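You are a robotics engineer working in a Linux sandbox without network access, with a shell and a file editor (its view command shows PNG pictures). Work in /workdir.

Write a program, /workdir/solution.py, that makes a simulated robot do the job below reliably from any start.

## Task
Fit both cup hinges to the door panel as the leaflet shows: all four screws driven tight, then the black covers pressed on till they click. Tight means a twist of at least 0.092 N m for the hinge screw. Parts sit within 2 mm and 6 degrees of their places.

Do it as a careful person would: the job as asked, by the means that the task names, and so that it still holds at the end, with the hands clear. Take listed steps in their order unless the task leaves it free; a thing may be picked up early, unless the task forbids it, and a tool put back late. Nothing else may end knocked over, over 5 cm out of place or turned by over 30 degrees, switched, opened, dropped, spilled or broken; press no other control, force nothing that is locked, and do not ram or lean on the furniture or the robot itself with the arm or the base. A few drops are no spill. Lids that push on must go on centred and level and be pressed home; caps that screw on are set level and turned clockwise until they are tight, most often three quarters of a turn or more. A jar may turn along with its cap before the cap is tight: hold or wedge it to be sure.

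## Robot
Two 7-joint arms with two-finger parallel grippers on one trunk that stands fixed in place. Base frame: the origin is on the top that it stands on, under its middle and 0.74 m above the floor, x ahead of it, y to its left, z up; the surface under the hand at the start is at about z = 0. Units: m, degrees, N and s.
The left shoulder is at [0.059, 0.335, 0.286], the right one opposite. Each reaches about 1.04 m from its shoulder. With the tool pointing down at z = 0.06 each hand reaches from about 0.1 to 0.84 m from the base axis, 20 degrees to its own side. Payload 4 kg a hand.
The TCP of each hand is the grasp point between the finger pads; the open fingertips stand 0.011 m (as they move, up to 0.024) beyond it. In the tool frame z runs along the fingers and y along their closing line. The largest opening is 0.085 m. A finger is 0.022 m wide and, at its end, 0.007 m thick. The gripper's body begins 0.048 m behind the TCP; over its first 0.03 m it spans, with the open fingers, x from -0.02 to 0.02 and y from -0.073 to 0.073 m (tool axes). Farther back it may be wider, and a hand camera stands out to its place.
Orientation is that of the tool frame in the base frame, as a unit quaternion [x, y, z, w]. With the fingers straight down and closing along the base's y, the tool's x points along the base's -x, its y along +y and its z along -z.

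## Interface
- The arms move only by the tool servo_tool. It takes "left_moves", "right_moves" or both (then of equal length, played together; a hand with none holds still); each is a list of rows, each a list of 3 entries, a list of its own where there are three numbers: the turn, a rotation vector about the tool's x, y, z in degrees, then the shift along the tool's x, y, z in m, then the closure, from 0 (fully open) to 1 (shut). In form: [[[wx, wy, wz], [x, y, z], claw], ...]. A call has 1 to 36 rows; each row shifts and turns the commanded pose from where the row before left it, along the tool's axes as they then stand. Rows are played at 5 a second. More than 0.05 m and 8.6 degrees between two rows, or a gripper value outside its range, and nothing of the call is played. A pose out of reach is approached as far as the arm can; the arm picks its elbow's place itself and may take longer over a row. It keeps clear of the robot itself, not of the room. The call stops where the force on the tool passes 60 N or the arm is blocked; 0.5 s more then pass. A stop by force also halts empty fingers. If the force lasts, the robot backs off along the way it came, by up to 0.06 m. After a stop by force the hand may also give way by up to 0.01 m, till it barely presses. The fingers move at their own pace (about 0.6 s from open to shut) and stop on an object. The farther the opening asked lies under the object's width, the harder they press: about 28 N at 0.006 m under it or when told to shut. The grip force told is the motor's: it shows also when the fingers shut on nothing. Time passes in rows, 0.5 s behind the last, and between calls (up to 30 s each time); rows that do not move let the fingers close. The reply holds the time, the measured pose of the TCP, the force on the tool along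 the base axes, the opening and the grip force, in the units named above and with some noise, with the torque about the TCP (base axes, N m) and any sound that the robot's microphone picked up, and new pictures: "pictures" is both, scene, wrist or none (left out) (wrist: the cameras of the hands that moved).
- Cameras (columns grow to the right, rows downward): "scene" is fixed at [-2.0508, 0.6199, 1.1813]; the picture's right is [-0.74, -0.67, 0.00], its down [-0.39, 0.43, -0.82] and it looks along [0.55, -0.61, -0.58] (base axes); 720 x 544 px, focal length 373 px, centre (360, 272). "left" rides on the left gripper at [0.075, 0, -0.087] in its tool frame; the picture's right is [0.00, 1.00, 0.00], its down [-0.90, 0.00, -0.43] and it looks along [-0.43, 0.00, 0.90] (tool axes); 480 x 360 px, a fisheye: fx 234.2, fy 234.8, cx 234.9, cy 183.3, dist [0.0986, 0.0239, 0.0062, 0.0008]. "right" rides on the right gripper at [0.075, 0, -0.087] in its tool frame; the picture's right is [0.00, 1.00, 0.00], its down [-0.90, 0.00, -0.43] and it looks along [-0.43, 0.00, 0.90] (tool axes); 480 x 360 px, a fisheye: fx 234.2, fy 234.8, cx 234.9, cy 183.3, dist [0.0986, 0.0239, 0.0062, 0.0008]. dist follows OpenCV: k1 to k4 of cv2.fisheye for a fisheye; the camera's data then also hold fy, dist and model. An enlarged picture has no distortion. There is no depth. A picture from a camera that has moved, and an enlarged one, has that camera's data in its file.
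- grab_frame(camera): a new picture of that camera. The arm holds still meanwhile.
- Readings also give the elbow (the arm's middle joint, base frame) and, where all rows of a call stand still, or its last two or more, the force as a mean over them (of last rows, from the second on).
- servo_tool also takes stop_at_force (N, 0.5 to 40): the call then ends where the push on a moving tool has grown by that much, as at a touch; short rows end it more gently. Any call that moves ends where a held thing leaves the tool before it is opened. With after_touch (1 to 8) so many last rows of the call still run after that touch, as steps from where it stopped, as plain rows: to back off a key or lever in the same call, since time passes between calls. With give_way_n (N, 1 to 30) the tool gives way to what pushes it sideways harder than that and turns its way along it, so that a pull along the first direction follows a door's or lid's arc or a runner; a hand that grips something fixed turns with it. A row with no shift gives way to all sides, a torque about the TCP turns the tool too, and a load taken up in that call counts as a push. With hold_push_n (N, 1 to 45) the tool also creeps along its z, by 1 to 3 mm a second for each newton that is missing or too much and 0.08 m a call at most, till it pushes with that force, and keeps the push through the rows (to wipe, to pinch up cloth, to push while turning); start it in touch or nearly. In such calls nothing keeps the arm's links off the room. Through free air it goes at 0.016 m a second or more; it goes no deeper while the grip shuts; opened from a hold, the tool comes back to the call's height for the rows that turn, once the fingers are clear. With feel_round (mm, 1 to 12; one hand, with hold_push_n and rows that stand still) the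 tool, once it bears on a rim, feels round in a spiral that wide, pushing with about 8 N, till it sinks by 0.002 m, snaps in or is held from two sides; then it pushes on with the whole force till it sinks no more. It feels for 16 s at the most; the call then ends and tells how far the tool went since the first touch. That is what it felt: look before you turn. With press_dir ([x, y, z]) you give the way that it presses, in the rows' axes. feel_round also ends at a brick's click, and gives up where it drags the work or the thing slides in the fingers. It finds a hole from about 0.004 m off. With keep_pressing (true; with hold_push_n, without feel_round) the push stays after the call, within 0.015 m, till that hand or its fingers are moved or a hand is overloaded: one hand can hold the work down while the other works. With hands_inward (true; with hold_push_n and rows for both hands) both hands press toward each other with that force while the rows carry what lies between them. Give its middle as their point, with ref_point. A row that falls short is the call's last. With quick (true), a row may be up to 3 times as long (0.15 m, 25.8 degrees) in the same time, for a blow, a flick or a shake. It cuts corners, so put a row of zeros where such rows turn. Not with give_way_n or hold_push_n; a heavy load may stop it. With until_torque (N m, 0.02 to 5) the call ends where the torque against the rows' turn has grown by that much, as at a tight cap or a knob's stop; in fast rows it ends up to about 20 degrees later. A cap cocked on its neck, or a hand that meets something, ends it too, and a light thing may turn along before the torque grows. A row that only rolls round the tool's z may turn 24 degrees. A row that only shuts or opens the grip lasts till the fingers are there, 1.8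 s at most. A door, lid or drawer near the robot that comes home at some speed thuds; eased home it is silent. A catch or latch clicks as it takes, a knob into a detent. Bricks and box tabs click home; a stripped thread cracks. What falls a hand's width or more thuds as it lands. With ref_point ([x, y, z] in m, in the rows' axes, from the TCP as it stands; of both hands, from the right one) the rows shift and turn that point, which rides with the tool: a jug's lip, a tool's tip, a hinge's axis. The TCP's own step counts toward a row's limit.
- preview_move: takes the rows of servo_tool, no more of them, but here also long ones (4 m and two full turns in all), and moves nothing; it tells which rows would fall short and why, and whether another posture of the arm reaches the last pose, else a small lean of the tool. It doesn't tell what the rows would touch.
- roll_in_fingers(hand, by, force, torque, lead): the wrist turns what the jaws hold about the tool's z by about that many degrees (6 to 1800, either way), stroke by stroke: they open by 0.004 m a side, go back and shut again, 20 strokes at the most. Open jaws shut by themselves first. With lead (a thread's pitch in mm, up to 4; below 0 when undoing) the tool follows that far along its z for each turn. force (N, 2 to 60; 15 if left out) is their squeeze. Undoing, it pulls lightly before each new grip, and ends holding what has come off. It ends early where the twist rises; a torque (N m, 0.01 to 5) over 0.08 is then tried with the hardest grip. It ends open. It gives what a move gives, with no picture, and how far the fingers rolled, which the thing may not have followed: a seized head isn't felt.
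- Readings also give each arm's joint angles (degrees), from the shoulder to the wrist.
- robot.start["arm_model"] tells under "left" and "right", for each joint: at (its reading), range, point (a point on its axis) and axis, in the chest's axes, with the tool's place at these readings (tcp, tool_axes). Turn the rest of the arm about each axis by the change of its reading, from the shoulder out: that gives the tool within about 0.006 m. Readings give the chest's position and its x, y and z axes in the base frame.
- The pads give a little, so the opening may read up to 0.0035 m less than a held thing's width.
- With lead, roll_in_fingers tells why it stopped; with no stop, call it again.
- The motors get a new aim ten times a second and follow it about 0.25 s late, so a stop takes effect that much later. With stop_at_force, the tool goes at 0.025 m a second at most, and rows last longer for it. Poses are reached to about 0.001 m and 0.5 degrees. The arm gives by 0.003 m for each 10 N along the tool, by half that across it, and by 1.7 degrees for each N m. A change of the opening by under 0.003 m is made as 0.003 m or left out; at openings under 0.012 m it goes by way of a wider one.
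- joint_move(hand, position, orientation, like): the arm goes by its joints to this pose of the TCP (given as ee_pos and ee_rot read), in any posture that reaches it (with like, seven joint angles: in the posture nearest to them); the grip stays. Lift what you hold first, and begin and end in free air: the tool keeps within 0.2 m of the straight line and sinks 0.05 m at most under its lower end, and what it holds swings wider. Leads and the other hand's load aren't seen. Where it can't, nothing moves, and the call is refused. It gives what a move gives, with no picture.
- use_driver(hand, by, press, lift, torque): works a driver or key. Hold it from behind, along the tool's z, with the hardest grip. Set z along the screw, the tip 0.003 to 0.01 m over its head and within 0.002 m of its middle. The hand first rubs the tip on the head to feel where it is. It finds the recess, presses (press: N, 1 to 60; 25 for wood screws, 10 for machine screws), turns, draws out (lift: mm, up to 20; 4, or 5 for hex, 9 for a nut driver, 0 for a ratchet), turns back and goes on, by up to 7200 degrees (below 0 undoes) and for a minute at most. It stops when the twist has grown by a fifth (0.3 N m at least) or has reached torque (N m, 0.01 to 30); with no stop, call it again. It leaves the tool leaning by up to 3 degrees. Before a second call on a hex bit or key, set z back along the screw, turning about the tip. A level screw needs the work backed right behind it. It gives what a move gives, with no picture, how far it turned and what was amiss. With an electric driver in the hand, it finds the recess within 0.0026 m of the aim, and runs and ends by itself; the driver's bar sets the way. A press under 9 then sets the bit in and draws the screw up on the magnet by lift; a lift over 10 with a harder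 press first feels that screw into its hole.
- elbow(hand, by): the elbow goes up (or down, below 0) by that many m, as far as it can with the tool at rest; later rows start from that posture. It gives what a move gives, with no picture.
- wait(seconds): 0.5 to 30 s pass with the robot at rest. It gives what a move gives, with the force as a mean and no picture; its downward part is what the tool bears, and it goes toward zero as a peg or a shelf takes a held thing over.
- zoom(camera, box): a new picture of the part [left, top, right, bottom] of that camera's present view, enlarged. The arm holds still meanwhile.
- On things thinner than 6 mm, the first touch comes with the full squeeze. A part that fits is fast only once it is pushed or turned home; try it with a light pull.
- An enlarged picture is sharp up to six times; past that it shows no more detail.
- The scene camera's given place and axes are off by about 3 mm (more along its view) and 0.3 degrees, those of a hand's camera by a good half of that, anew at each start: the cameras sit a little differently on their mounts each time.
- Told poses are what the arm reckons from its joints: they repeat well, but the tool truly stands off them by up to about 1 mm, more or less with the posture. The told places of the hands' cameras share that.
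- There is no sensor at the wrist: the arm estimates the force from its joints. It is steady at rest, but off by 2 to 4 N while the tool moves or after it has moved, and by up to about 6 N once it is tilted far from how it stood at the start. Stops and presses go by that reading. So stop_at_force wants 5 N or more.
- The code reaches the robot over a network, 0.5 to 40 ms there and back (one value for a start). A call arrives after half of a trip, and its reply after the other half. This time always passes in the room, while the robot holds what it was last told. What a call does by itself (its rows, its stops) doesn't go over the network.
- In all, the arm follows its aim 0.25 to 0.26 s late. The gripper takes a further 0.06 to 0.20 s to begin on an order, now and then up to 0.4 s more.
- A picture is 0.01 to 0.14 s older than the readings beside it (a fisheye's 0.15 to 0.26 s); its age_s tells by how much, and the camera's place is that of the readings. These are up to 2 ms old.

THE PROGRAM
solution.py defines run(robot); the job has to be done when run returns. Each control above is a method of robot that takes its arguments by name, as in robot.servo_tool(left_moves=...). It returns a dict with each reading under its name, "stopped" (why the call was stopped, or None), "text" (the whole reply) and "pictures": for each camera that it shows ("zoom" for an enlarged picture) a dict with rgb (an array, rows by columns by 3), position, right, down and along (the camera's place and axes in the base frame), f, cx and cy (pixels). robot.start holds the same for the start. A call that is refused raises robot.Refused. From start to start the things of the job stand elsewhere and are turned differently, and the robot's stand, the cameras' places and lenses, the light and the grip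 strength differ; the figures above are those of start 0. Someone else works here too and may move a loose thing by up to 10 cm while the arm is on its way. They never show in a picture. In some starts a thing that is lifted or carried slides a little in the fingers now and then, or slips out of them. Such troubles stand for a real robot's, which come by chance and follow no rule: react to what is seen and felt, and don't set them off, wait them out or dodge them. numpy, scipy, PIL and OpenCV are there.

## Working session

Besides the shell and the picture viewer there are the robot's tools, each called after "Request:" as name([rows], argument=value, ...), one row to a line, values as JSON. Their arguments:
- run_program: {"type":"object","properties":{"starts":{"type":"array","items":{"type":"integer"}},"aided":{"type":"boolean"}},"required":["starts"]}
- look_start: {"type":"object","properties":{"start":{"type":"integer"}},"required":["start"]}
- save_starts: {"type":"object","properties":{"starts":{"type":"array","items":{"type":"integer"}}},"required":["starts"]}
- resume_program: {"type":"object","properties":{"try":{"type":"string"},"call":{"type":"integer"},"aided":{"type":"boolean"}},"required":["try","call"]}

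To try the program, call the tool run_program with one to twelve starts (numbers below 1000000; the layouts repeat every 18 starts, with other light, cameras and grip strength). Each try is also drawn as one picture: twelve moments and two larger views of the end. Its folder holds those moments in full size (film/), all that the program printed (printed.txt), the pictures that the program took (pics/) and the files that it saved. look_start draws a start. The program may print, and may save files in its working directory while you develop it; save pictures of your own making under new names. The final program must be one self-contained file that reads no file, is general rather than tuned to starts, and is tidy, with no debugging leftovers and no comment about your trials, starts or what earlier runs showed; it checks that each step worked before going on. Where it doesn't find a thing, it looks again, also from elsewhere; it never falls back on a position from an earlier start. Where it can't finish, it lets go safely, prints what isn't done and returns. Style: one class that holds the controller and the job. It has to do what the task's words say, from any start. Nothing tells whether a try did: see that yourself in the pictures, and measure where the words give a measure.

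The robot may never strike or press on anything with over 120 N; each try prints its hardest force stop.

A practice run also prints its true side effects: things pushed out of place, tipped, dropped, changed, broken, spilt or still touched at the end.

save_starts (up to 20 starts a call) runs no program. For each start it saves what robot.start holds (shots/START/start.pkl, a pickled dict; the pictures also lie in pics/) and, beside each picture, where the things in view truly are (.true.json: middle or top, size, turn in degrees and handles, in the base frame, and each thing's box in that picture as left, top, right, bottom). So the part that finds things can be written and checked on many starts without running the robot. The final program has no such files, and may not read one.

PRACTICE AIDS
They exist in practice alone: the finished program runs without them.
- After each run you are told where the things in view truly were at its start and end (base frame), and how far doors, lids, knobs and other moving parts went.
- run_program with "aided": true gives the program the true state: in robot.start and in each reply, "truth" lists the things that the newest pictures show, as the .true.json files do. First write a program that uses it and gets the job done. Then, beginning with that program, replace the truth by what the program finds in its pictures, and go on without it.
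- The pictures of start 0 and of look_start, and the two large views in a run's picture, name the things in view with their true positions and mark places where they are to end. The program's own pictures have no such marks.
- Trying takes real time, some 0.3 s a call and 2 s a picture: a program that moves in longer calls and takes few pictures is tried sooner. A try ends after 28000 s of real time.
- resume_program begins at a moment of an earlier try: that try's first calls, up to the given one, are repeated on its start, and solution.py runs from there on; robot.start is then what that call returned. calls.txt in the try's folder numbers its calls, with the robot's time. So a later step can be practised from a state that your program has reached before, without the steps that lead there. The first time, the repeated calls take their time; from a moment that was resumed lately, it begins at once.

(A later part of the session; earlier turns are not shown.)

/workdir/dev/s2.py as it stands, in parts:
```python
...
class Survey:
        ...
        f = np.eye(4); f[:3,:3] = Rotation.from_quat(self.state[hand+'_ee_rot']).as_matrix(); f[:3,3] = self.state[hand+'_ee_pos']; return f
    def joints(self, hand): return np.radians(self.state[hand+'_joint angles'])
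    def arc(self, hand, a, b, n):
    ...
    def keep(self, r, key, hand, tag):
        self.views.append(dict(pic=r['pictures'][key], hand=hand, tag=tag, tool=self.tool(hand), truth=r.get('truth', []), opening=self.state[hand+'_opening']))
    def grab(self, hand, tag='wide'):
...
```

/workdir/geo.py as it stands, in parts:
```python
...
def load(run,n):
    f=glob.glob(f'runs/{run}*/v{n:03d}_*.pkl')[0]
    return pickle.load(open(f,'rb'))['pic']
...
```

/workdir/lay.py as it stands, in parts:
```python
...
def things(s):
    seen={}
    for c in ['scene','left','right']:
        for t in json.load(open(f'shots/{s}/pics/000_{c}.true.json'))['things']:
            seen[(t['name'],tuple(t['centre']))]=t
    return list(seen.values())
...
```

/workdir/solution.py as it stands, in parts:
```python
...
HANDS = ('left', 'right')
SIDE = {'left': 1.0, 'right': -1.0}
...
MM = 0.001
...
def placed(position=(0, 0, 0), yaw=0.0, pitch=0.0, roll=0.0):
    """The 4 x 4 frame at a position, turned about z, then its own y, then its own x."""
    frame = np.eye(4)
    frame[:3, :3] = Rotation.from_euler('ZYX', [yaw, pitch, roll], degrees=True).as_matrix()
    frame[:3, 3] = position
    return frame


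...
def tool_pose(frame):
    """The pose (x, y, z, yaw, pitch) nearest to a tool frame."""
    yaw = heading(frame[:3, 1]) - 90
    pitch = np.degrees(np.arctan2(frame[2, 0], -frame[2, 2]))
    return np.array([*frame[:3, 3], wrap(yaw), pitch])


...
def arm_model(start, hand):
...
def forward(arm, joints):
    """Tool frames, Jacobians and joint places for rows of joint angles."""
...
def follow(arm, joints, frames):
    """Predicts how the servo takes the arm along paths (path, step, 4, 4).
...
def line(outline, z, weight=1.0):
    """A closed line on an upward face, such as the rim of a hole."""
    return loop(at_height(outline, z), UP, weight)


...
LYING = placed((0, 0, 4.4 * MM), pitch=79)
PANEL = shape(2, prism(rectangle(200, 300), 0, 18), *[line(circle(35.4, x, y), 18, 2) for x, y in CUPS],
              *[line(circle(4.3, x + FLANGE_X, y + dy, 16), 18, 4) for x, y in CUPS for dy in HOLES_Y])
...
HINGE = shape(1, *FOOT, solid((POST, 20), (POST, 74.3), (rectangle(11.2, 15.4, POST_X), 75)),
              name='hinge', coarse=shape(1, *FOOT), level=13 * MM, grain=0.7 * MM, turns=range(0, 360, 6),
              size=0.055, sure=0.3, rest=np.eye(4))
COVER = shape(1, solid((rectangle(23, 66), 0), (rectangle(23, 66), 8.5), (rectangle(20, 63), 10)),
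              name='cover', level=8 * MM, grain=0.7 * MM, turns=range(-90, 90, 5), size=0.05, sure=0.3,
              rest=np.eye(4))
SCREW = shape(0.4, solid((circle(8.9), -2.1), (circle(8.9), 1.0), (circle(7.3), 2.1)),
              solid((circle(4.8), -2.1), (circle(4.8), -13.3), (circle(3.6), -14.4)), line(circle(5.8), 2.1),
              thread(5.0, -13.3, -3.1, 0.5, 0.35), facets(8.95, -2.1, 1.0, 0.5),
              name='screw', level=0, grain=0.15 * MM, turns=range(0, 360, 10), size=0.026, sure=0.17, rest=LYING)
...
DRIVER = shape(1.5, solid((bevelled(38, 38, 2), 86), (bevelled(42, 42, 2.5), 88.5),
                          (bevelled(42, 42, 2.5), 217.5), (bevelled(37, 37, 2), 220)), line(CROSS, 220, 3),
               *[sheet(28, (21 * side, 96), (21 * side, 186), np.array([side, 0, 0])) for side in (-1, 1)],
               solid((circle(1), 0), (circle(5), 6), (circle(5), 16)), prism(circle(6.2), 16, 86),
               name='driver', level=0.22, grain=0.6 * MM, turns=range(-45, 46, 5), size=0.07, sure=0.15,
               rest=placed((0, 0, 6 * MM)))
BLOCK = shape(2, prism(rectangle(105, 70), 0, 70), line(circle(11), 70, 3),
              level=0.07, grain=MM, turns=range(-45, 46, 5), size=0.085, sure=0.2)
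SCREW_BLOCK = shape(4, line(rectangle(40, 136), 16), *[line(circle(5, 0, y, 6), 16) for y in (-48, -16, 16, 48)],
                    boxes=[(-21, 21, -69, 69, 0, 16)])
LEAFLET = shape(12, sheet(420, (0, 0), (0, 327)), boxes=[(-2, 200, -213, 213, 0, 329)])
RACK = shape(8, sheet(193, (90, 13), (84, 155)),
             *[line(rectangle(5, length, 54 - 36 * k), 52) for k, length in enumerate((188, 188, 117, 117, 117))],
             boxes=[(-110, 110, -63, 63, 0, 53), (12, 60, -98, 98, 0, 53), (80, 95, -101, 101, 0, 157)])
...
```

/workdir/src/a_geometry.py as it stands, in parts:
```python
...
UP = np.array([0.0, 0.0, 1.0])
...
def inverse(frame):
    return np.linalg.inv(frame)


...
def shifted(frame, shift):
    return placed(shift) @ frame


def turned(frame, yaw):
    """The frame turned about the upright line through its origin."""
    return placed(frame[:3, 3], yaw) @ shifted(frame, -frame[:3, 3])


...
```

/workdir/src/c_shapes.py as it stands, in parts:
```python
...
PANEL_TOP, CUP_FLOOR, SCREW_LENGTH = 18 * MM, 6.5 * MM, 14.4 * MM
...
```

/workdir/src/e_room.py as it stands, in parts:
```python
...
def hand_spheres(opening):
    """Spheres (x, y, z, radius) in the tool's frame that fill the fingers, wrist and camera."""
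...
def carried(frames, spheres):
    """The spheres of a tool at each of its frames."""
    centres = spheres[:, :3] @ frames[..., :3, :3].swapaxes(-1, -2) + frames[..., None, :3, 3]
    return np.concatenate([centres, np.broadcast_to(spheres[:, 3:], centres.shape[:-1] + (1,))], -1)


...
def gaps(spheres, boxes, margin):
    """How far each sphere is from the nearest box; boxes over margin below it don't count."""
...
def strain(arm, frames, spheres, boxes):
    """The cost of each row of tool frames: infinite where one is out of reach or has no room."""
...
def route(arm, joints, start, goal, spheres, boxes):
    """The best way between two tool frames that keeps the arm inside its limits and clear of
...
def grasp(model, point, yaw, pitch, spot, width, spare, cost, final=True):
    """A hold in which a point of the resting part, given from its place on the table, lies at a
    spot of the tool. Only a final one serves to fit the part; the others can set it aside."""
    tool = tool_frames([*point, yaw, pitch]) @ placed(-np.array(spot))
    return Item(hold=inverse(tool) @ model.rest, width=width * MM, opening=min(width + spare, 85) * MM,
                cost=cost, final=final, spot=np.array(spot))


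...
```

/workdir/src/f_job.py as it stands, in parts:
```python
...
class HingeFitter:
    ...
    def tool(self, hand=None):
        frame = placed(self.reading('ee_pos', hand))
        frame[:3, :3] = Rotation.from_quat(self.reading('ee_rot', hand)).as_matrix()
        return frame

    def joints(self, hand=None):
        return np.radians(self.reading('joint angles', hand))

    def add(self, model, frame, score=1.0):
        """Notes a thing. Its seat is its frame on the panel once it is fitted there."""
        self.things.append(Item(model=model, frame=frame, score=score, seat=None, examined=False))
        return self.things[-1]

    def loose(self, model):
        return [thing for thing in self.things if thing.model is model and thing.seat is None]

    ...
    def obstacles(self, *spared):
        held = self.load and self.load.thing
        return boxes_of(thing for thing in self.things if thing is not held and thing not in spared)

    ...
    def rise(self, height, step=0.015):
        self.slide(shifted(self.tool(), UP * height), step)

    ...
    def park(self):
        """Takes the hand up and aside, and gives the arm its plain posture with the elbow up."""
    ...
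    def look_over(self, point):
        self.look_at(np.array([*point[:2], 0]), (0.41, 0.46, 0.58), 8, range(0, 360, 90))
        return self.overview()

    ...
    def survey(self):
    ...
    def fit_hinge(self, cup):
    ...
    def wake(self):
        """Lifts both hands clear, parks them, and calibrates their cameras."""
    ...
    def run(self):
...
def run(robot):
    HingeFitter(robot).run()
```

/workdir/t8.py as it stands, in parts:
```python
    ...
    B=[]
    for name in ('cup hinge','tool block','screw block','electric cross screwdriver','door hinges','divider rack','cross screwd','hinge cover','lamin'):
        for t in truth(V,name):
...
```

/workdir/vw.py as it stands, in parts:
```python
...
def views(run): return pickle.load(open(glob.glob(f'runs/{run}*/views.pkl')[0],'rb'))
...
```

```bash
        """Where a thing rests that the eye sees at a point: on a cover, the panel or the table."""
        for thing in [*self.loose(COVER), self.panel]:
            low, high = thing.model.boxes[0]
            top = thing.frame[2, 3] + high[2]
            spot = point + (eye - point) * (top - point[2]) / (eye[2] - point[2])
            if thing.model is not spared and (np.abs(apply(inverse(thing.frame), spot)) < high)[:2].all():
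                return spot
        return point - (eye - point) * point[2] / (eye[2] - point[2])

    def note(self, model, frame, score, eye, screens, margin):
        """Keeps a sighting of a loose part, unless something known stands there."""
        point, apart = apply(frame, model.middle), (0.012 if model is SCREW else 0.025)
        ground = np.array([*point[:2], frame[2, 3] + model.level])
        if screened(ground, eye, boxes_of(screens), margin) or not -0.07 < point[0] < self.wall.frame[0, 3]:
            return
        if any(kind is model and np.linalg.norm((place - point)[:2]) < apart for kind, place in self.mirages):
            score *= 0.5
        twins = [thing for thing in self.loose(model)
                 if np.linalg.norm((apply(thing.frame, model.middle) - point)[:2]) < apart]
        if not twins:
            self.add(model, frame, score)
        elif score > twins[0].score:
            twins[0].frame, twins[0].score = frame, score

    def find_parts(self, tiles):
        """Notes the hinges, covers and screws that the tiles show."""
        screens = [thing for thing in self.things if thing.seat is not None
                   or thing.model not in (PANEL, HINGE, COVER, SCREW)]
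        for model in (HINGE, COVER):
            for view, centre in tiles:
                eye = view.frame[:3, 3]
                for guess in scan(getattr(model, 'coarse', model), [placed(centre, yaw) for yaw in model.turns], view,
                                  placed(centre + UP * model.level), 0.1, MM, 5):
                    guess[:3, 3] = self.support(guess[:3, 3], eye, COVER)
                    frame, score = refine(model, guess, [view], blurs=(2, 1), share=1)
                    if score > 0.3 and not self.on_rim(frame[:3, 3], 0.01):
                        self.note(model, frame, score, eye, screens, -2 * MM)
            ranked = sorted(self.loose(model), key=lambda thing: -thing.score)
            for thing in ranked[2:]:
                self.things.remove(thing)
            screens += ranked[:2] if model is HINGE else []
        for view, centre in tiles:
            eye = view.frame[:3, 3]
            for point, strength in specks(view, centre + UP * LYING[2, 3], 0.11):
                foot = self.support(point, eye)
                foot[:2] += (eye - foot)[:2] * LYING[2, 3] / (eye - foot)[2]
                doubtful = self.on_rim(foot, 0.006) or screened(point, eye, boxes_of(self.loose(COVER)), 4 * MM)
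                frame = placed(foot) @ placed((0.006, 0, 0)) @ LYING
                self.note(SCREW, frame, strength * (0.6 if doubtful else 1), eye, screens, 3 * MM)

    def on_rim(self, point, margin):
        """Whether a point is at an edge of the panel or at one of its cups."""
        local = apply(inverse(self.panel.frame), point)[:2]
        return (abs((np.abs(local) - PANEL.boxes[0][1][:2]).max()) < margin
                or min(np.linalg.norm(local - cup.seat[:2, 3]) for cup in self.cups) < 0.026 + margin)

    def survey_spots(self):
        y, shake = self.panel.frame[1, 3], self.dice.uniform(-0.02, 0.02, 2) * min(self.setbacks, 2)
        return [np.array(spot) + shake for spot in ((0.42, y + 0.11), (0.12, y + 0.11), (0.12, y - 0.21), (0.42, y - 0.21))]

    def survey(self):
        views, tiles = self.find_panel([(0.36, y) for y in (0.15, 0.5, -0.2, 0.7, -0.5)]), []
        x, y = self.panel.frame[:2, 3]
        views.append(self.look_over((min(x + 0.05, 0.42), y + 0.24)))
        for spot in self.survey_spots():
            views.append(self.look_over(spot))
            tiles += self.tiles(spot)
        views.append(self.look_over((min(x + 0.03, 0.42), y - 0.4)))
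        self.move_panel(refine(PANEL, self.panel.frame, views, blurs=(2, 1), share=0)[0])
        self.find_furnishings(views)
        self.find_parts(tiles)

    def search(self, spots):
        """Looks for loose parts round the spots."""
        self.grip(0.085)
        tiles = []
        for spot in spots:
            self.look_over(spot)
            tiles += self.tiles(spot)
        self.find_parts(tiles)

    def locate(self, thing, reach):
        """Takes a close look at a loose thing, to be sure of it and of its place."""
        model = thing.model
        view = self.closeup(apply(thing.frame, model.middle), model.size)
        frame, score = match(model, thing.frame, view, reach, model.turns, self.in_view())
        if score < model.sure:
            self.things.remove(thing)
            self.mirages.append((model, apply(thing.frame, model.middle)))
            self.missed_at += [thing.frame[:3, 3]] if thing.examined or thing.score > 0.4 * model.sure + 0.04 else []
            raise Trouble(f'a {model.name} is not where it was seen')
        thing.frame, thing.examined, thing.score = frame, True, 1.0

    def locate_driver(self):
        """Takes a close look at the driver's top from over it."""
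        view = self.closeup(apply(self.driver.frame, (0, 0, 0.19)), DRIVER.size)
        frame, score = match(DRIVER, self.driver.frame, view, 0.02, DRIVER.turns, self.in_view())
        _, orange = orange_handle(frame, [view], (2 * MM, 2 * MM))
        if score < DRIVER.sure or orange < 0.15:
            view = self.look_over(self.driver.frame[:3, 3])
            frame, orange = orange_handle(self.driver.frame, [view], (0.13, 0.13))
            self.driver.frame, self.block.frame = frame, frame @ inverse(DRIVER.rest)
            raise Trouble('the driver is not where it was seen')
        self.driver.frame, self.block.frame = frame, frame @ inverse(DRIVER.rest)

    def seat_views(self, cup):
        centre = apply(self.panel.frame @ cup.seat, (FLANGE_X * MM / 2, 0, 0.013))
        return [self.closeup(centre, size) for size in (0.042, 0.09)]

    def locate_panel(self, cup, spared=None):
        """Corrects the panel's place from a close look at one cup. Gives the views."""
        views = self.seat_views(cup)
        parts = [thing for thing in self.fitted() if thing is not spared]
        model = joined([(PANEL, np.eye(4))] + [(thing.model, thing.seat) for thing in parts])
        model.middle = cup.seat[:3, 3]
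        others = self.in_view() + ([(spared.model, spared.frame)] if spared else [])
        frame = self.panel.frame
        for blurs, freedom, shown in (((6, 3), 'xyZ', views[1:]), ((3, 1.5), 'xyZ', views)):
            frame, score = refine(model, frame, shown, freedom, others=others, blurs=blurs, share=0)
        if score < 0.22:
            self.find_panel([self.panel.frame[:2, 3] + shift for shift in ((0, 0), (0, 0.1), (0, -0.1))])
            raise Trouble('the panel is not where it was seen')
        self.move_panel(frame)
        return views

    def locate_load(self):
        """Finds how the held thing sits in the fingers."""
        load, model, tool = self.load, self.load.thing.model, self.tool()
        focus = (0, 0, 0.06) if model is DRIVER else (0, 0, model.level) if model is not SCREW else model.middle
        view = self.closeup(apply(tool @ load.hold, focus), 0.75 * model.size)
        pads = self.in_view()[:1]
        frame, score = refine(model, tool @ load.hold, [view], 'xy', tool, pads, (6, 3, 1.5), share=0)
        load.hold = inverse(tool) @ frame

    # ------------------------------------------------------------ taking and setting down

    def lose_load(self):
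        thing, self.load = self.load.thing, None
        self.things.remove(thing)
        self.missed_at.append(self.tool()[:3, 3])
        raise Trouble(f'the {thing.model.name} slipped out of the fingers')

    def deliveries(self, hand, model, grasp_, hold, goals, boxes):
        """For goals (frame of the part, cost, shifts of the tool on its way in) the cost
        of each with this hold, and the tool's frame where that way begins."""
        frames = np.array([[shifted(goal.frame @ inverse(hold), shift(goal, hold)) for shift in goal.way] for goal in goals])
        return frames

    def arrivals(self, hand, grasp_, hold, goals, boxes):
        """The options to bring a part, so held, to goals. A goal has the part's frame, a cost,
        and the shifts from there along which the tool comes in."""
        ways = np.array([[shifted(goal.frame @ inverse(hold), shift) for shift in goal.way] for goal in goals])
        spheres = np.vstack([hand_spheres(grasp_.width), hand_spheres(min(grasp_.width + 7 * MM, 0.085))])
        costs = strain(self.arms[hand], ways, spheres, boxes)
        return [(goal, way[0], cost + goal.cost) for goal, way, cost in zip(goals, ways, costs) if cost < np.inf]

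    def transfers(self, thing, frame, goals, final):
        """The options to take a thing from a frame and bring it to one of the goals."""
        model, boxes, options = thing.model, self.obstacles(thing), []
        all_boxes = boxes + boxes_of([Item(model=model, frame=frame)])
        for grasp_, hand in product(model.grasps, HANDS):
            if final and not grasp_.final:
                continue
            tool, spread = frame @ inverse(grasp_.hold), hand_spheres(grasp_.opening)
            way = np.array([shifted(tool, UP * model.hover * part) for part in (1, 0.5, 0)])
            cost = strain(self.arms[hand], way[None], np.vstack([spread, hand_spheres(grasp_.width)]), boxes)[0]
            if cost < np.inf:
                laden = np.vstack([hand_spheres(grasp_.width), load_spheres(model, grasp_.hold)])
                options += [Item(hand=hand, thing=thing, grasp=grasp_, goal=goal, cost=grasp_.cost + cost + more,
                                 stops=[(way[0], spread, all_boxes), (entry, laden, boxes)])
                            for goal, entry, more in self.arrivals(hand, grasp_, grasp_.hold, goals(grasp_.hold), boxes)]
        return options

    def rests(self, model, cost=lambda frame: 0.0):
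        """Goals that set a part down on a free place of the panel."""
        goals, boxes = [], self.obstacles(self.panel, self.stand)
        for x, y in product((-0.055, -0.01), (-0.09, 0, 0.09)):
            point = apply(self.panel.frame, (x, y, PANEL_TOP))
            if gaps(np.array([[*point, 0.04]]), boxes, 0)[0] > 0:
                frames = [placed(point, yaw) @ model.rest for yaw in range(0, 360, 30)]
                goals += [Item(frame=frame, cost=cost(frame), way=[UP * 0.03, UP * 0.002]) for frame in frames]
        return [goal for goal in goals if goal.cost < np.inf]

    def pick(self, model):
        """The loose part to take next; looks for one if none is known."""
        if self.missed_at:
            spots, self.missed_at = self.missed_at[-1:], []
            self.search([spot[:2] for spot in spots])
        if not self.loose(model):
            self.search(self.survey_spots())
        if not self.loose(model):
            raise Trouble(f'no loose {model.name} was found')
        thing = max(self.loose(model), key=lambda part: part.score * (1 + 0.2 * self.setbacks * self.dice.random()))
        if model is SCREW and not thing.examined:
            self.grip(0.04)
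            self.look_at(apply(thing.frame, model.middle), (0.145, 0.18, 0.23), 20, range(0, 360, 30))
            self.locate(thing, 0.014)
        return thing

    def fetch(self, model, goals):
        """Takes up a part so that it can be brought to one of the goals. Where it lies badly for
        that, it is first set down on the panel in a better way."""
        for _ in range(3):
            if self.load:
                return
            thing = self.driver if model is DRIVER else self.pick(model)
            option = self.choose([option for option in self.transfers(thing, thing.frame, goals, True)
                                  if option.cost < 5 + self.setbacks])
            if option:
                return self.take(option)
            if model is not DRIVER:
                rests = self.rests(model, lambda frame: min(
                    (option.cost for option in self.transfers(thing, frame, goals, True)), default=np.inf))
                option = rests and self.choose(self.transfers(thing, thing.frame, lambda hold: rests, False))
            if not option:
                break
            self.take(option)
            self.set_down([option.goal])
        raise Trouble(f'no way to take the {model.name} was found')

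    def take(self, option):
        thing, grasp_, model = option.thing, option.grasp, option.thing.model
        self.use(option.hand)
        self.grip(grasp_.opening)
        self.travel(option.stops[0][0])
        expected = thing.frame
        if model is DRIVER:
            self.locate_driver()
        else:
            self.locate(thing, 0.015)
        if max(np.divide(difference(expected, thing.frame), (0.012, 15))) > 1:
            raise Trouble(f'the {model.name} lies otherwise than it seemed')
        target = thing.frame @ inverse(grasp_.hold)
        self.settle(shifted(target, UP * (0.012 if model is SCREW else model.hover * 0.7)), grasp_.spot, MM)
        touched = self.lower(self.tool()[2, 3] - target[2, 3] - 2 * MM, 8, 3 * MM)
        if touched and self.tool()[2, 3] > target[2, 3] + 3 * MM:
            raise Trouble(f'the fingers met something on their way down to the {model.name}')
        self.settle(target, grasp_.spot, (0.4 if model is SCREW else 1) * MM)
        hold = inverse(self.tool()) @ thing.frame
        self.grip(0)
        if abs(self.reading('opening') - grasp_.width) > 2.5 * MM:
            self.grip(grasp_.opening)
            raise Trouble(f'the fingers did not close on the {model.name} as they should')
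        twist = Rotation.from_matrix(hold[:3, :3] @ grasp_.hold[:3, :3].T).as_rotvec(degrees=True)
        square = placed(pitch=twist[1]) @ grasp_.hold
        square[:3, 3] += (grasp_.spot * 0 + apply(hold, apply(inverse(grasp_.hold), grasp_.spot))
                          - apply(square, apply(inverse(grasp_.hold), grasp_.spot))) * [1, 0, 1]
        self.load = Item(thing=thing, grasp=grasp_, hold=square)
        self.rise(model.hover, 0.008)

    def bring(self, goals):
        """Carries the load to where the way in to the best of the goals begins. Gives that goal."""
        load, boxes, spheres = self.load, self.obstacles(), self.spheres(self.hand)
        option = self.choose([Item(hand=self.hand, goal=goal, cost=cost, stops=[(entry, spheres, boxes)])
                              for goal, entry, cost in self.arrivals(self.hand, load.grasp, load.hold, goals, boxes)])
        if option is None:
            raise Trouble(f'no way to bring the {load.thing.model.name} was found')
        self.travel(option.stops[0][0])
        return option.goal

    def hover(self, frame, height, point=np.zeros(3), tolerance=0.3 * MM):
        """Holds the load at a height over a frame, with its given point precisely in place."""
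        self.settle(shifted(frame @ inverse(self.load.hold), UP * height), apply(self.load.hold, point), tolerance)

    def height_over(self, frame, point=np.zeros(3)):
        return (apply(self.tool() @ self.load.hold, point) - apply(frame, point))[2]

    def release(self, spare):
        load, self.load = self.load, None
        load.thing.frame = self.tool() @ load.hold
        self.grip(load.grasp.width + spare)
        return load.thing

    def set_down(self, goals):
        goal = self.bring(goals)
        self.hover(goal.frame, 4 * MM, tolerance=MM)
        self.lower(4 * MM if self.load.thing.model is SCREW else 8 * MM)
        thing = self.release(0.012)
        thing.frame, thing.examined = goal.frame, False
        self.rise(thing.model.hover)

    # ------------------------------------------------------------ the steps of the job

    def fit_hinge(self, cup):
        def goals(hold):
            frame = self.panel.frame @ cup.seat
            aside = (frame @ inverse(hold))[:3, 1] * (0.06 if abs(hold[1, 1]) > 0.7 else 0.045)
            return [Item(frame=frame, cost=0, way=[side * aside + UP * 0.028, UP * 0.028, UP * 0]) for side in (-1, 1)]

        self.fetch(HINGE, goals)
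        self.bring(goals(self.load.hold))
        self.locate_load()
        self.locate_panel(cup)
        seat, depth = self.panel.frame @ cup.seat, PANEL_TOP - CUP_FLOOR
        self.slide(shifted(seat @ inverse(self.load.hold), UP * 0.024))
        for shift in [np.zeros(2), *circle(1.6 * MM, corners=6)]:
            self.hover(shifted(seat, [*shift, 0]), depth + 2.5 * MM)
            self.lower(depth + 7 * MM, 8)
            if self.height_over(seat) < 2.5 * MM:
                break
            self.rise(depth + 3 * MM - self.height_over(seat))
        else:
            raise Trouble('the hinge did not go into its cup')
        hinge = self.release(0.02)
        self.rise(HINGE.hover)
        hinge.frame = seat
        views = self.locate_panel(cup, hinge)
        frame, score = match(HINGE, self.panel.frame @ cup.seat, views[0], 5 * MM, range(-12, 13, 4), self.in_view())
        hinge.frame, found = frame, inverse(self.panel.frame @ cup.seat) @ frame
        if score < HINGE.sure or max(np.divide(difference(np.eye(4), found), (1.5 * MM, 2))) > 1:
            raise Trouble('the hinge does not sit true in its cup')
        cup.hinge, hinge.seat = hinge, turned(cup.seat, heading(found[:3, 0]))

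    def stand_screw(self, hole):
        standing = hole.seat @ placed(UP * (SCREW_LENGTH - 1.5 * MM))
        tip = -UP * SCREW_LENGTH

        def goals(hold):
            frames = [(turned(self.panel.frame @ standing, yaw), yaw) for yaw in range(-150, 181, 30)]
            return [Item(frame=frame, cost=(yaw / 120) ** 2, yaw=yaw,
                         way=[side * frame[:3, 1] * 0.03 + UP * 0.025, UP * 0.02, UP * 0])
                    for frame, yaw in frames for side in (-1, 1)]

        self.fetch(SCREW, goals)
        goal = self.bring(goals(self.load.hold))
        self.locate_load()
        self.locate_panel(hole.cup)
        seat = turned(self.panel.frame @ standing, goal.yaw)
        self.slide(shifted(seat @ inverse(self.load.hold), UP * 0.018))
        for shift in [np.zeros(2), *circle(1.6 * MM, corners=6)]:
            self.hover(shifted(seat, [*shift, 0]), 5 * MM, tip)
            self.lower(9 * MM, 5, 0.7 * MM)
            if self.height_over(seat, tip) < 1.2 * MM:
                break
            self.rise(4 * MM)
        else:
            raise Trouble('the screw did not go into its hole')
        screw = self.release(7 * MM)
        self.rise(0.02, 0.005)
        self.grip(0.05)
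        view = self.closeup(seat[:3, 3], 0.02)
        frame, score = match(SCREW, seat, view, 4 * MM, (0,), self.in_view())
        screw.frame, screw.seat, hole.screw = seat, standing, screw

    def drive_screw(self, hole):
        def goals(hold):
            frames = [turned(self.panel.frame @ hole.seat @ placed(UP * 0.015), yaw) for yaw in range(0, 360, 30)]
            return [Item(frame=frame, cost=0.5 * (1 + (frame @ inverse(hold))[0, 0]),
                         way=[UP * 0.02 - (frame @ inverse(hold))[:3, 0] * 0.018, UP * 0.012, -UP * 0.012])
                    for frame in frames]

        self.fetch(DRIVER, goals)
        goal = self.bring(goals(self.load.hold))
        self.locate_load()
        before = self.panel.frame
        self.locate_panel(hole.cup)
        head = self.panel.frame @ inverse(before) @ goal.frame
        self.hover(head, 7 * MM, tolerance=0.4 * MM)
        reply = self.call('use_driver', hand=self.hand, by=7200, press=12, lift=5, torque=0.13)
        sunk = -self.height_over(head)
        self.withdraw()
        if 'click' not in str(reply.get('heard')) or sunk < 8 * MM:
            raise Trouble('the screw was not driven home')
        hole.tight, hole.screw.seat = True, hole.seat @ placed(UP * 3.7 * MM)

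    def withdraw(self):
        """Eases the bit out of the screw, so that it doesn't lift the panel."""
        for _ in range(5):
            self.rise(2 * MM, MM)
        self.rise(0.02, 0.005)

    def return_driver(self):
        def goal_for(hold):
            frame = self.block.frame @ DRIVER.rest
            return Item(frame=frame, cost=0, way=[UP * 0.09 - (frame @ inverse(hold))[:3, 0] * 0.025, UP * 0.08, UP * 0])

        self.bring([goal_for(self.load.hold)])
        self.locate_load()
        view = self.closeup(apply(self.block.frame, UP * BLOCK.level), BLOCK.size)
        frame, score = match(BLOCK, self.block.frame, view, 0.02, BLOCK.turns, self.in_view())
        if score > BLOCK.sure:
            self.block.frame = frame
        home = self.block.frame @ DRIVER.rest
        self.hover(home, 0.07, tolerance=0.5 * MM)
        self.lower(0.062, 8, 3 * MM)
        if self.height_over(home) < 0.012:
            self.lower(0.015, 6)
        if self.height_over(home) > 6 * MM:
            self.rise(0.08 - self.height_over(home))
            raise Trouble('the driver did not go into its block')
        self.release(0.03)
        self.rise(0.06)

    def fit_cover(self, cup):
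        def seat():
            return self.panel.frame @ cup.hinge.seat @ placed((FLANGE_X * MM, 0, PANEL_TOP - CUP_FLOOR))

        def goals(hold):
            back = -seat()[:3, 0] * 0.012
            return [Item(frame=turned(seat(), yaw), yaw=yaw, way=[back + UP * 0.07, back + UP * 0.011, UP * 0.011, UP * 0],
                         cost=0.5 * (1 + (turned(seat(), yaw) @ inverse(hold))[0, 0])) for yaw in (0, 180)]

        self.fetch(COVER, goals)
        goal = self.bring(goals(self.load.hold))
        self.locate_load()
        self.locate_panel(cup)
        frame = turned(seat(), goal.yaw)
        self.slide(shifted(frame @ inverse(self.load.hold), goal.way[1]), 0.012)
        self.hover(frame, 0.009)
        self.lower(0.011)
        snapped = 'snap' in str(self.state.get('heard'))
        while not snapped and self.reading('force')[2] < 32 and self.height_over(frame) > -4 * MM:
            self.rise(-1.5 * MM)
            snapped = 'snap' in str(self.state.get('heard'))
        cover = self.release(0.019)
        self.rise(0.07)
        if not snapped:
            raise Trouble('the cover did not click')
        cover.seat, cup.cover = inverse(self.panel.frame) @ frame, cover

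    def wake(self):
        """Lifts both hands clear, parks them, and calibrates their cameras."""
        for self.hand in HANDS:
            x, y, z = self.tool()[:3, 3]
            self.rise(max(0.33 - z, 0), 0.03)
            self.slide(shifted(self.tool(), (min(0.45 - x, 0), 0, 0)), 0.03)
        for self.hand in HANDS[::-1]:
            self.parked = False
            self.park()
            self.calibrate()

    def steps_left(self):
        """What remains to do, in its order, as (description, method, arguments)."""
        steps = [] if self.driver else [('find the panel and the parts', self.survey, ())]
        steps += [(f'fit {cup.name}', self.fit_hinge, (cup,)) for cup in self.cups if not cup.hinge]
        standing = [(f'set {hole.name}', self.stand_screw, (hole,)) for hole in self.holes if not hole.screw]
        driving = [(f'tighten {hole.name}', self.drive_screw, (hole,)) for hole in self.holes if not hole.tight]
        if self.load and self.load.thing is self.driver and (standing or not driving):
            steps.append(('put the driver back', self.return_driver, ()))
        return steps + standing + driving + [(f'press the cover on {cup.name}', self.fit_cover, (cup,))
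                                             for cup in self.cups if not cup.cover]

    def regroup(self):
        """Gets clear after a setback."""
        if self.tool()[2, 3] < 0.3:
            self.rise(0.04)

    def run(self):
        self.wake()
        while self.steps_left() and self.setbacks < 8:
            description, step, arguments = self.steps_left()[0]
            try:
                step(*arguments)
                self.setbacks = 0
            except Trouble as trouble:
                print(f'Trying to {description}: {trouble}.')
                self.setbacks += 1
                self.regroup()
        self.park()
        for description, _, _ in self.steps_left():
            print(f'Not done: {description}.')


def run(robot):
    HingeFitter(robot).run()
E
python - <<'E'
s=open('/workdir/src/f_job.py').read()
a=s.index('    def deliveries('); b=s.index('    def arrivals(')
open('/workdir/src/f_job.py','w').write(s[:a]+s[b:])
E
cat > dev/log.py <<'E'


# ======== development harness (not part of the final program)
import pickle, time, functools, traceback, os
_LOG = open('log.txt', 'w'); _T0 = time.time(); _J = [None]; _N = [0, 0]; _TRUTH = {}
def _w(*a):
    t = _J[0].state.get('time', 0) if _J[0] else 0
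    _LOG.write('%6.1f c%-4d ' % (t, _N[0]) + ' '.join(str(x) for x in a) + '\n'); _LOG.flush()
def _d(f): return '(%.1f %.1f %.1f|%.1f %.1f %.1f)' % (*(f[:3, 3] * 1000), *Rotation.from_matrix(f[:3, :3]).as_euler('ZYX', degrees=True))
def _p(f): return '(%.1f %.1f %.1f|%.0f %.0f)' % (*(f[:3, 3] * 1000), *tool_pose(f)[3:])
def _name(m): return next((k for k, v in globals().items() if v is m and k.isupper()), 'joined')
_FITS = []; _VIEWS = []; _CTX = []
def _wrap(name):
    f = getattr(HingeFitter, name)
    @functools.wraps(f)
    def g(self, *a, **k):
        _J[0] = self; _CTX.append(name); t = time.time()
        if name not in ('choose', 'lower', 'hover', 'travel'): _w('>' * len(_CTX), name, self.hand[0], *[getattr(x, 'name', '') for x in a if isinstance(x, Item)])
        try: r = f(self, *a, **k)
        except Trouble as e:
            if not hasattr(e, 'said'): e.said = 1; _w('!! TROUBLE in', name, ':', e)
            raise
        finally: _CTX.pop()
        if name == 'choose': _w('   choose', len(a[0]), 'finite', sum(o.cost < np.inf for o in a[0]), '->', r and (r.hand, round(r.cost, 2), [_p(s[0]) for s in r.stops]), '%.1fs' % (time.time() - t))
        if name == 'travel': _w('   at', self.hand[0], _p(self.tool()), 'J', self.reading('joint angles').round().astype(int).tolist())
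        if name in ('lower', 'hover'): _w('  ', name, r, _p(self.tool()), 'F', self.reading('force').tolist(), 'load', self.load and _d(self.tool() @ self.load.hold))
        if name in ('take', 'locate_load'): _w('   hold', _d(self.load.hold), 'open', self.reading('opening'))
        if name == 'calibrate': _w('   offset', (self.offset[self.hand] * 1000).round(2))
        if name == 'find_parts':
            for th in self.things[3:]: _w('    thing', _name(th.model), _d(th.frame), round(float(th.score), 2))
        return r
    setattr(HingeFitter, name, g)
for _n in [n for n in '''calibrate park travel choose lower hover look_at find_panel find_furnishings find_parts survey search locate locate_driver locate_panel locate_load
 fetch take bring set_down fit_hinge stand_screw drive_screw withdraw return_driver fit_cover regroup release check_screw'''.split() if hasattr(HingeFitter, n)]: _wrap(_n)
_call0 = HingeFitter.call
def _call(self, name, **k):
    _J[0] = self; r = _call0(self, name, **k); _N[0] += 1
    for t in r.get('truth', []) or []: _TRUTH[(t['name'], tuple(t['centre']))] = t
    if name in ('zoom', 'grab_frame'):
        pic = r['pictures']['zoom' if name == 'zoom' else k['camera']]
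        _N[1] += 1; tr = [t for t in r.get('truth', []) or []]
        rec = dict(n=_N[1], call=_N[0], ctx=list(_CTX), hand=self.hand, tool=self.tool(), opening=float(self.reading('opening')), offset=self.offset[self.hand].copy(), truth=tr,
                   pic={**pic, 'rgb': cv2.imencode('.jpg', np.ascontiguousarray(np.asarray(pic['rgb'], np.uint8)[..., ::-1]), [cv2.IMWRITE_JPEG_QUALITY, 97, cv2.IMWRITE_JPEG_SAMPLING_FACTOR, cv2.IMWRITE_JPEG_SAMPLING_FACTOR_444])[1]},
                   hold=self.load and self.load.hold.copy(), load=self.load and _name(self.load.thing.model), things=[(_name(t.model), t.frame.copy(), None if t.seat is None else t.seat.copy()) for t in self.things])
        with open('views.pk', 'ab') as f: pickle.dump(rec, f)
        if _CTX and _CTX[-1] not in ('survey', 'search', 'calibrate', 'find_panel'):
            _w('   view', _N[1], [(t['name'].split()[-1], *[round(c * 1000) for c in t['centre']], t.get('yaw'), t.get('tilt')) for t in tr if any(s in t['name'] for s in ('hinge screw', 'cup hinge', 'cover', 'laminated', 'tool block')) or t['name'] == 'electric cross screwdriver'] if tr else '')
    elif r.get('stopped') or r.get('heard') or name != 'servo_tool' or (_CTX and _CTX[-1] in ('withdraw', 'fit_cover')):
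        _w('   *', name, 'stop:', (r.get('stopped') or '')[:90], 'heard:', r.get('heard'), 'turned', r.get('turned'), _p(self.tool()), 'F', self.reading('force').tolist(), 'T', self.reading('wrist_torque').tolist(), 'open', self.reading('opening'))
        if name == 'use_driver': _w('   text', r['text'][:100].replace('\n', ' '), {a: b for a, b in r.items() if not a.startswith(('left', 'right', 'chest', 'text', 'pictures', 'truth'))})
    return r
HingeFitter.call = _call
_DEPTH = [0]
def _wrapf(name):
    f = globals()[name]
    def g(*a, **k):
        _DEPTH[0] += 1
        try: r = f(*a, **k)
        finally: _DEPTH[0] -= 1
        if not _DEPTH[0] and _CTX and _CTX[-1] not in ('find_parts',) and r[0] is not None:
            m = _name(a[0]) if isinstance(a[0], Item) else 'ORANGE'
            _w('   fit', name, m, _d(r[0]), '%.2f' % r[1], 'from', _d(a[1]) if isinstance(a[1], np.ndarray) and a[1].shape == (4, 4) else '')
            with open('fits.pk', 'ab') as o: pickle.dump(dict(n=_N[1], ctx=list(_CTX), model=m, frame=r[0], score=r[1], guess=a[1] if isinstance(a[1], np.ndarray) else None), o)
        return r
    globals()[name] = g
for _n in ('refine', 'match', 'sweep', 'orange_handle'): _wrapf(_n)
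_run0 = run
def run(robot):
    try: _run0(robot)
    except Exception: _w(traceback.format_exc()); print(traceback.format_exc()[-600:])
    _w('END real', round(time.time() - _T0), 'cpu', round(time.process_time()))
    print('sim', _J[0].state.get('time'), 'real', round(time.time() - _T0), 'calls', _N)
E
cat > build.sh <<'E'
#!/bin/bash
cd /workdir && cat src/[a-z]_*.py "$@" > solution.py && python -c "import ast;ast.parse(open('solution.py').read())" && wc -l solution.py
E
chmod +x build.sh; ./build.sh dev/log.py && cd /tmp && python -c "
import sys,time;sys.path.insert(0,'/workdir');t=time.time();import solution;print(time.time()-t)"
```

```text
1497 solution.py
0.7431740760803223
```

```bash
cd /workdir
cat > fake.py <<'E'
# kinematic stand-in for the robot with perfect sight: exercises the planner only
import sys,pickle,time,glob,types
exec(compile(open('/workdir/solution.py').read().split('# ======== development')[0],'solution.py','exec'))
np.set_printoptions(precision=3,suppress=True,linewidth=170)
class Fake:
    class Refused(Exception): pass
    def __init__(s,start):
        s.start=start; s.state={k:v for k,v in start.items() if k not in('pictures',)}; s.arms={h:arm_model(start,h) for h in HANDS}
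        s.q={h:np.radians(start[h+'_joint angles']) for h in HANDS}; s.width=0; s.t=0
    def reply(s,stopped=None):
        for h in HANDS:
            f=forward(s.arms[h],s.q[h][None])[0][0]; s.state[h+'_ee_pos']=f[:3,3].tolist(); s.state[h+'_ee_rot']=Rotation.from_matrix(f[:3,:3]).as_quat().tolist(); s.state[h+'_joint angles']=np.degrees(s.q[h]).tolist()
        return dict(s.state,stopped=stopped,time=s.t,heard='click snap')
    def servo_tool(s,left_moves=None,right_moves=None,**k):
        h='left' if left_moves else 'right'; rows=left_moves or right_moves; a=s.arms[h]
        f=forward(a,s.q[h][None])[0][0]; F=[]
        for w,t,c in rows:
            assert np.linalg.norm(w)<=8.6 and np.linalg.norm(t)<=.05,(w,t)
            d=placed(t); d[:3,:3]=Rotation.from_rotvec(w,degrees=True).as_matrix(); f=f@d; F.append(f)
        q,_,m=follow(a,s.q[h][None],np.array(F+[f])[None]); s.q[h]=q[0,-1]; s.t+=len(rows)/5+.5
        sl=np.degrees(np.minimum(q-a.limits[:,0],a.limits[:,1]-q)).min()
        if sl<1: print('   LIMIT',h,np.degrees(s.q[h]).round())
        s.state[h+'_opening']=max(.085*(1-c),s.width if c==1 else 0); return s.reply()
    def solve(s,h,f,q):
        s.q[h]=follow(s.arms[h],np.radians(q)[None],np.array([f]*8)[None])[0][0,-1]; return s.reply()
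    def joint_move(s,hand,position,orientation,like):
        f=placed(position); f[:3,:3]=Rotation.from_quat(orientation).as_matrix(); return s.solve(hand,f,np.array(like,float))
    def elbow(s,hand,by):
        f=forward(s.arms[hand],s.q[hand][None])[0][0]; return s.solve(hand,f,np.array([-55*SIDE[hand],10,0,90,0,80,0.]))
def world(n):
    import lay
    T=lay.things(n)
    if n<9: T+=[t for v in pickle.load(open(f'runs/016_start{36+n}/views.pkl','rb')) for t in v['truth']]
    if glob.glob(f'truth/{n}.pkl'): T=pickle.load(open(f'truth/{n}.pkl','rb'))
    return list({(t['name'],tuple(np.round(t['centre'][:2],2))):t for t in T}.values())
class Blind(HingeFitter):
    def calibrate(s): pass
    def overview(s): print('   look',s.hand[0],tool_pose(s.tool()).round(2)) if V else 0
    def tiles(s,p): return []
    def T(s,name): return [t for t in s.truth if t['name'].startswith(name)]
    def find_panel(s,spots):
        s.look_over(spots[0]); t=s.T('lamin')[0]; s.panel=s.add(PANEL,placed((*t['centre'][:2],0),t['yaw']+90)); return []
    def find_furnishings(s,views):
        w=np.array([*s.T('plywood')[0]['centre'][:2],0]); L=s.T('door hinges'); L=np.array([*L[0]['centre'][:2],0]) if L else w+(.15,.435,0)
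        s.add(LEAFLET,placed(L-(.0965,0,0),0,36.2)); s.add(RACK,placed(w-(.087,0,0))); s.add(SCREW_BLOCK,placed(w+(-.277,.435,0)))
        s.block=s.add(BLOCK,placed(w+(-.042,.653,0))); s.driver=s.add(DRIVER,s.block.frame@DRIVER.rest)
        s.wall.frame=placed((L[0]+.0935,0,0)); s.unseen.frame=placed((0,w[1]-.1,0))
    def find_parts(s,tiles):
        for t in s.T('cup hinge')[:2]: s.add(HINGE,placed((*t['centre'][:2],0),t['yaw']+90))
        for t in s.T('hinge cover')[:2]: s.add(COVER,placed((*t['centre'][:2],0),t['yaw']+90))
        for t in s.T('hinge screw')[:4]: s.add(SCREW,placed((*t['centre'][:2],0.01*(t['centre'][2]>.01)),t['yaw']+180)@LYING)
        while len(s.loose(SCREW))<4: s.add(SCREW,placed((.2,s.panel.frame[1,3]-.2-.03*len(s.loose(SCREW)),0))@LYING)
    def locate(s,thing,reach): thing.examined=True
    def locate_driver(s): pass
    def locate_load(s): pass
    def locate_panel(s,cup,spared=None): return [None]
    def closeup(s,*a): pass
    def take(s,o):
        s.robot.width=o.grasp.width
        print('  take',o.thing.model.name,(o.thing.frame[:2,3]*1000).round(),o.hand[0],'pose',tool_pose(o.stops[0][0])[3:].round(),'->',tool_pose(o.stops[1][0])[3:].round(),'cost %.1f'%o.cost,'RELAY' if len(o.goal.way)==2 else '','%.0fs'%(time.process_time()-T0)) if V or o.cost>4 else s.line.append(o.thing.model.name[0]+o.hand[0]+'*'*(len(o.goal.way)==2))
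        super().take(o)
    def lower(s,depth,force=6,step=MM):
        if s.load and force!=0:
            m=s.load.thing.model; z=(s.tool()@s.load.hold)[2,3]; depth=min(depth,z-{HINGE:.0065,SCREW:.0224,DRIVER:.006,COVER:.018}[m])
        return super().lower(depth,force,step)
    def call(s,name,**k):
        if name=='use_driver': s.rise(-.019); return s.state
        return super().call(name,**k)
refine=lambda m,f,*a,**k:(f,1.0)
match=lambda m,f,*a,**k:(f,1.0)
V=len(sys.argv)==2
for n in map(int,sys.argv[1:]):
    T0=time.process_time(); r=Fake(pickle.load(open(f'shots/{n}/start.pkl','rb'))); j=Blind(r); j.truth=world(n); j.line=[]
    print('layout',n); j.run(); print('  ',' '.join(j.line),'sim %.0f cpu %.0f'%(r.t,time.process_time()-T0))
E
timeout 500 python fake.py 0 2>&1 | tail -40
```

```text
layout 0
   look l [ 0.36  0.21  0.31 90.    8.  ]
   look l [ 0.35  0.42  0.31 90.    8.  ]
   look l [ 0.42  0.29  0.31 90.    8.  ]
   look l [  0.12   0.16   0.31 -90.     8.  ]
   look l [ 0.12 -0.03  0.31 90.    8.  ]
   look l [ 0.42 -0.03  0.31 90.    8.  ]
   look l [ 0.33 -0.16  0.29 90.   20.  ]
  take hinge [ 303. -138.] l pose [-26.   0.] -> [90.  0.] cost 2.5  2s
  take hinge [408. -87.] l pose [4. 0.] -> [0. 0.] cost 1.5  3s
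Trying to set the right screw of the right hinge: no way to take the screw was found.
Trying to set the right screw of the right hinge: no way to take the screw was found.
Trying to set the right screw of the right hinge: no way to take the screw was found.
  take screw [ 193. -195.] l pose [51.  0.] -> [30.  0.] cost 0.9 RELAY 14s
Trying to set the right screw of the right hinge: no way to take the screw was found.
  take screw [295.  25.] l pose [-150.   -0.] -> [-30.  -0.] cost 1.6 RELAY 19s
Trying to set the right screw of the right hinge: no way to take the screw was found.
  take screw [250.  25.] r pose [-30.  54.] -> [  0. -25.] cost 5.8  23s
Trying to set the left screw of the right hinge: no way to take the screw was found.
Trying to set the left screw of the right hinge: no way to take the screw was found.
Trying to set the left screw of the right hinge: no way to take the screw was found.
Trying to set the left screw of the right hinge: no way to take the screw was found.
Trying to set the left screw of the right hinge: no way to take the screw was found.
Trying to set the left screw of the right hinge: no way to take the screw was found.
Trying to set the left screw of the right hinge: no way to take the screw was found.
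Trying to set the left screw of the right hinge: no way to take the screw was found.
Not done: set the left screw of the right hinge.
Not done: set the right screw of the left hinge.
Not done: set the left screw of the left hinge.
Not done: tighten the right screw of the right hinge.
Not done: tighten the left screw of the right hinge.
Not done: tighten the right screw of the left hinge.
Not done: tighten the left screw of the left hinge.
Not done: press the cover on the right hinge.
Not done: press the cover on the left hinge.
    sim 256 cpu 41
```

```bash
cd /workdir && cat > t9.py <<'E'
import sys; sys.argv=['x']
exec(open('fake.py').read())
n=0;r=Fake(pickle.load(open(f'shots/{n}/start.pkl','rb'))); j=Blind(r); j.truth=world(n); j.line=[]; V=0
j.wake(); j.survey(); j.fit_hinge(j.cups[0]); j.fit_hinge(j.cups[1])
hole=j.holes[0]; standing = hole.seat @ placed(UP * (SCREW_LENGTH - 1.5 * MM))
for g in SCREW.grasps[:3]:
  print(g.spot*1000)
  for yaw in range(-150,181,30):
    f=turned(j.panel.frame@standing,yaw)@inverse(g.hold)
    sp=np.vstack([hand_spheres(g.width),hand_spheres(g.width+.007)])
    G=gaps(carried(f[None],sp),j.obstacles(),0)[0]
    print(yaw,tool_pose(f).round(3),[round(float(strain(j.arms[h],f[None,None],sp,j.obstacles())[0]),1) for h in HANDS],(G.min()*1000).round(1),(sp[G.argmin()]*1000).round())
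E
python t9.py
```

```text
[-8.208  0.    21.688]
-150 [   0.387    0.016    0.047 -150.     -25.   ] [inf, inf] -20.4 [  0. -10. -38.  20.]
-120 [   0.381    0.022    0.047 -120.     -25.   ] [inf, inf] -20.4 [  0.  10. -38.  20.]
-90 [  0.373   0.024   0.047 -90.    -25.   ] [inf, inf] -18.4 [  0.  22. -24.  15.]
-60 [  0.365   0.022   0.047 -60.    -25.   ] [inf, inf] -8.6 [  0.  26. -24.  15.]
-30 [  0.359   0.016   0.047 -30.    -25.   ] [0.9, 0.3] 5.5 [-8. 11. 21.  4.]
0 [  0.356   0.007   0.047   0.    -25.   ] [0.1, 0.1] 10.8 [-8. 11. 21.  4.]
30 [  0.359  -0.001   0.047  30.    -25.   ] [0.0, 0.5] 16.0 [-8.  8. 21.  4.]
60 [  0.365  -0.007   0.047  60.    -25.   ] [0.0, 0.7] 16.5 [-8. -8. 21.  4.]
90 [  0.373  -0.009   0.047  90.    -25.   ] [0.0, 0.1] 11.6 [ -8. -11.  21.   4.]
120 [  0.381  -0.007   0.047 120.    -25.   ] [0.2, 0.2] 6.1 [ -8. -11.  21.   4.]
150 [  0.387  -0.001   0.047 150.    -25.   ] [inf, inf] -3.8 [  0. -26. -24.  15.]
180 [   0.39     0.007    0.047 -180.     -25.   ] [inf, inf] -14.3 [  0. -22. -24.  15.]
[-8.116  0.    21.597]
-150 [   0.385    0.015    0.049 -150.     -17.   ] [inf, inf] -16.4 [  0. -10. -38.  20.]
-120 [   0.38     0.02     0.049 -120.     -17.   ] [inf, inf] -16.4 [  0.  10. -38.  20.]
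-90 [  0.373   0.022   0.049 -90.    -17.   ] [inf, inf] -18.4 [  0.  22. -24.  15.]
-60 [  0.366   0.02    0.049 -60.    -17.   ] [inf, inf] -13.8 [  0.  26. -24.  15.]
-30 [  0.361   0.015   0.049 -30.    -17.   ] [1.4, 1.0] 3.4 [  0.  26. -24.  15.]
0 [  0.359   0.007   0.049   0.    -17.   ] [0.1, 0.0] 10.7 [-8. 11. 21.  4.]
30 [  0.361   0.      0.049  30.    -17.   ] [0.0, 0.3] 15.8 [-8.  8. 21.  4.]
60 [  0.366  -0.005   0.049  60.    -17.   ] [0.0, 0.5] 16.3 [-8. -8. 21.  4.]
90 [  0.373  -0.007   0.049  90.    -17.   ] [0.0, 0.0] 11.4 [ -8. -11.  21.   4.]
120 [  0.38   -0.005   0.049 120.    -17.   ] [0.3, 0.3] 5.5 [  0. -26. -24.  15.]
150 [  0.385   0.      0.049 150.    -17.   ] [inf, inf] -9.3 [  0. -26. -24.  15.]
180 [   0.387    0.007    0.049 -180.     -17.   ] [inf, inf] -19.9 [  0. -22. -24.  15.]
[-7.957  0.    21.438]
-150 [   0.383    0.013    0.051 -150.      -9.   ] [inf, inf] -12.7 [  0. -10. -38.  20.]
-120 [   0.379    0.017    0.051 -120.      -9.   ] [inf, inf] -12.3 [  0.  10. -38.  20.]
-90 [  0.373   0.019   0.051 -90.     -9.   ] [inf, inf] -15.8 [  0.  22. -24.  15.]
-60 [  0.367   0.017   0.051 -60.     -9.   ] [inf, inf] -16.9 [  0.  26. -24.  15.]
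-30 [  0.363   0.013   0.051 -30.     -9.   ] [inf, inf] -1.9 [  0.  26. -24.  15.]
0 [ 0.362  0.007  0.051  0.    -9.   ] [0.0, 0.0] 10.4 [-8. 11. 21.  4.]
30 [ 0.363  0.002  0.051 30.    -9.   ] [0.0, 0.3] 15.6 [-8.  8. 21.  4.]
60 [ 0.367 -0.002  0.051 60.    -9.   ] [0.0, 0.4] 16.1 [-8. -8. 21.  4.]
90 [ 0.373 -0.004  0.051 90.    -9.   ] [0.0, 0.0] 11.2 [ -8. -11.  21.   4.]
120 [  0.379  -0.002   0.051 120.     -9.   ] [inf, inf] -0.4 [  0. -26. -24.  15.]
150 [  0.383   0.002   0.051 150.     -9.   ] [inf, inf] -15.0 [  0. -26. -24.  15.]
180 [   0.384    0.007    0.051 -180.      -9.   ] [inf, inf] -16.7 [  0. -26. -24.  15.]
```

```bash
cd /workdir && cat > t9.py <<'E'
import sys; sys.argv=['x']
exec(open('fake.py').read())
n=0;r=Fake(pickle.load(open(f'shots/{n}/start.pkl','rb'))); j=Blind(r); j.truth=world(n); j.line=[]; V=0
j.wake(); j.survey(); j.fit_hinge(j.cups[0]); j.fit_hinge(j.cups[1]); j.park()
g=SCREW.grasps[1]
for pos in ((.25,.025,.018),(.295,.115,.018),(.25,.2,.018)):
 print(pos)
 for h in HANDS:
  o=h[0]
  for yaw in range(-150,181,30):
    f=placed(pos,yaw)@LYING@inverse(g.hold); sp=hand_spheres(.02)
    way=np.array([shifted(f,UP*.03),f])
    c=strain(j.arms[h],way[None],sp,j.obstacles())[0]
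    if c==np.inf: o+=f' {yaw}:X'; continue
    w=route(j.arms[h],j.joints(h),j.tool(h),way[0],sp,j.obstacles())
    w2=route(j.arms[h],j.joints(h),j.tool(h),way[0],sp,[])
    o+=f' {yaw}:{c:.1f}/'+(f'{w.cost:.1f}' if w else 'none')+(str(np.degrees(w2.joints[4:]).round().astype(int)) if w2 else '[J]')
  print(o)
E
python t9.py
```

```text
(0.25, 0.025, 0.018)
l -150:X -120:0.6/none[-34  95 -96] -90:0.5/none[ -23  110 -126] -60:X -30:0.5/2.3[  0 106 155] 0:X 30:0.0/1.3[-18  61 138] 60:X 90:X 120:X 150:X 180:X
r -150:X -120:X -90:X -60:X -30:0.0/3.2[-55  84 166] 0:X 30:0.7/none[J] 60:X 90:0.8/none[J] 120:X 150:0.0/none[   7   62 -123] 180:X
(0.295, 0.115, 0.018)
l -150:X -120:0.0/none[-33  78 -89] -90:0.2/none[ -21   94 -116] -60:X -30:X 0:X 30:X 60:X 90:X 120:X 150:X 180:X
r -150:X -120:X -90:0.7/3.5[-126   97  170] -60:X -30:X 0:X 30:X 60:X 90:X 120:X 150:X 180:0.0/none[-26  31 -77]
(0.25, 0.2, 0.018)
l -150:X -120:0.1/2.0[-41  77 -76] -90:0.2/2.1[ -30   87 -101] -60:0.5/1.4[ -20   93 -130] -30:0.9/1.7[ 16  94 155] 0:X 30:X 60:X 90:X 120:X 150:X 180:X
r -150:X -120:0.7/none[-22 -81  16] -90:0.4/none[J] -60:0.0/2.2[-90  58 162] -30:0.0/1.7[-56  78 141] 0:X 30:X 60:X 90:X 120:X 150:X 180:0.0/none[-26  49 -81]
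```

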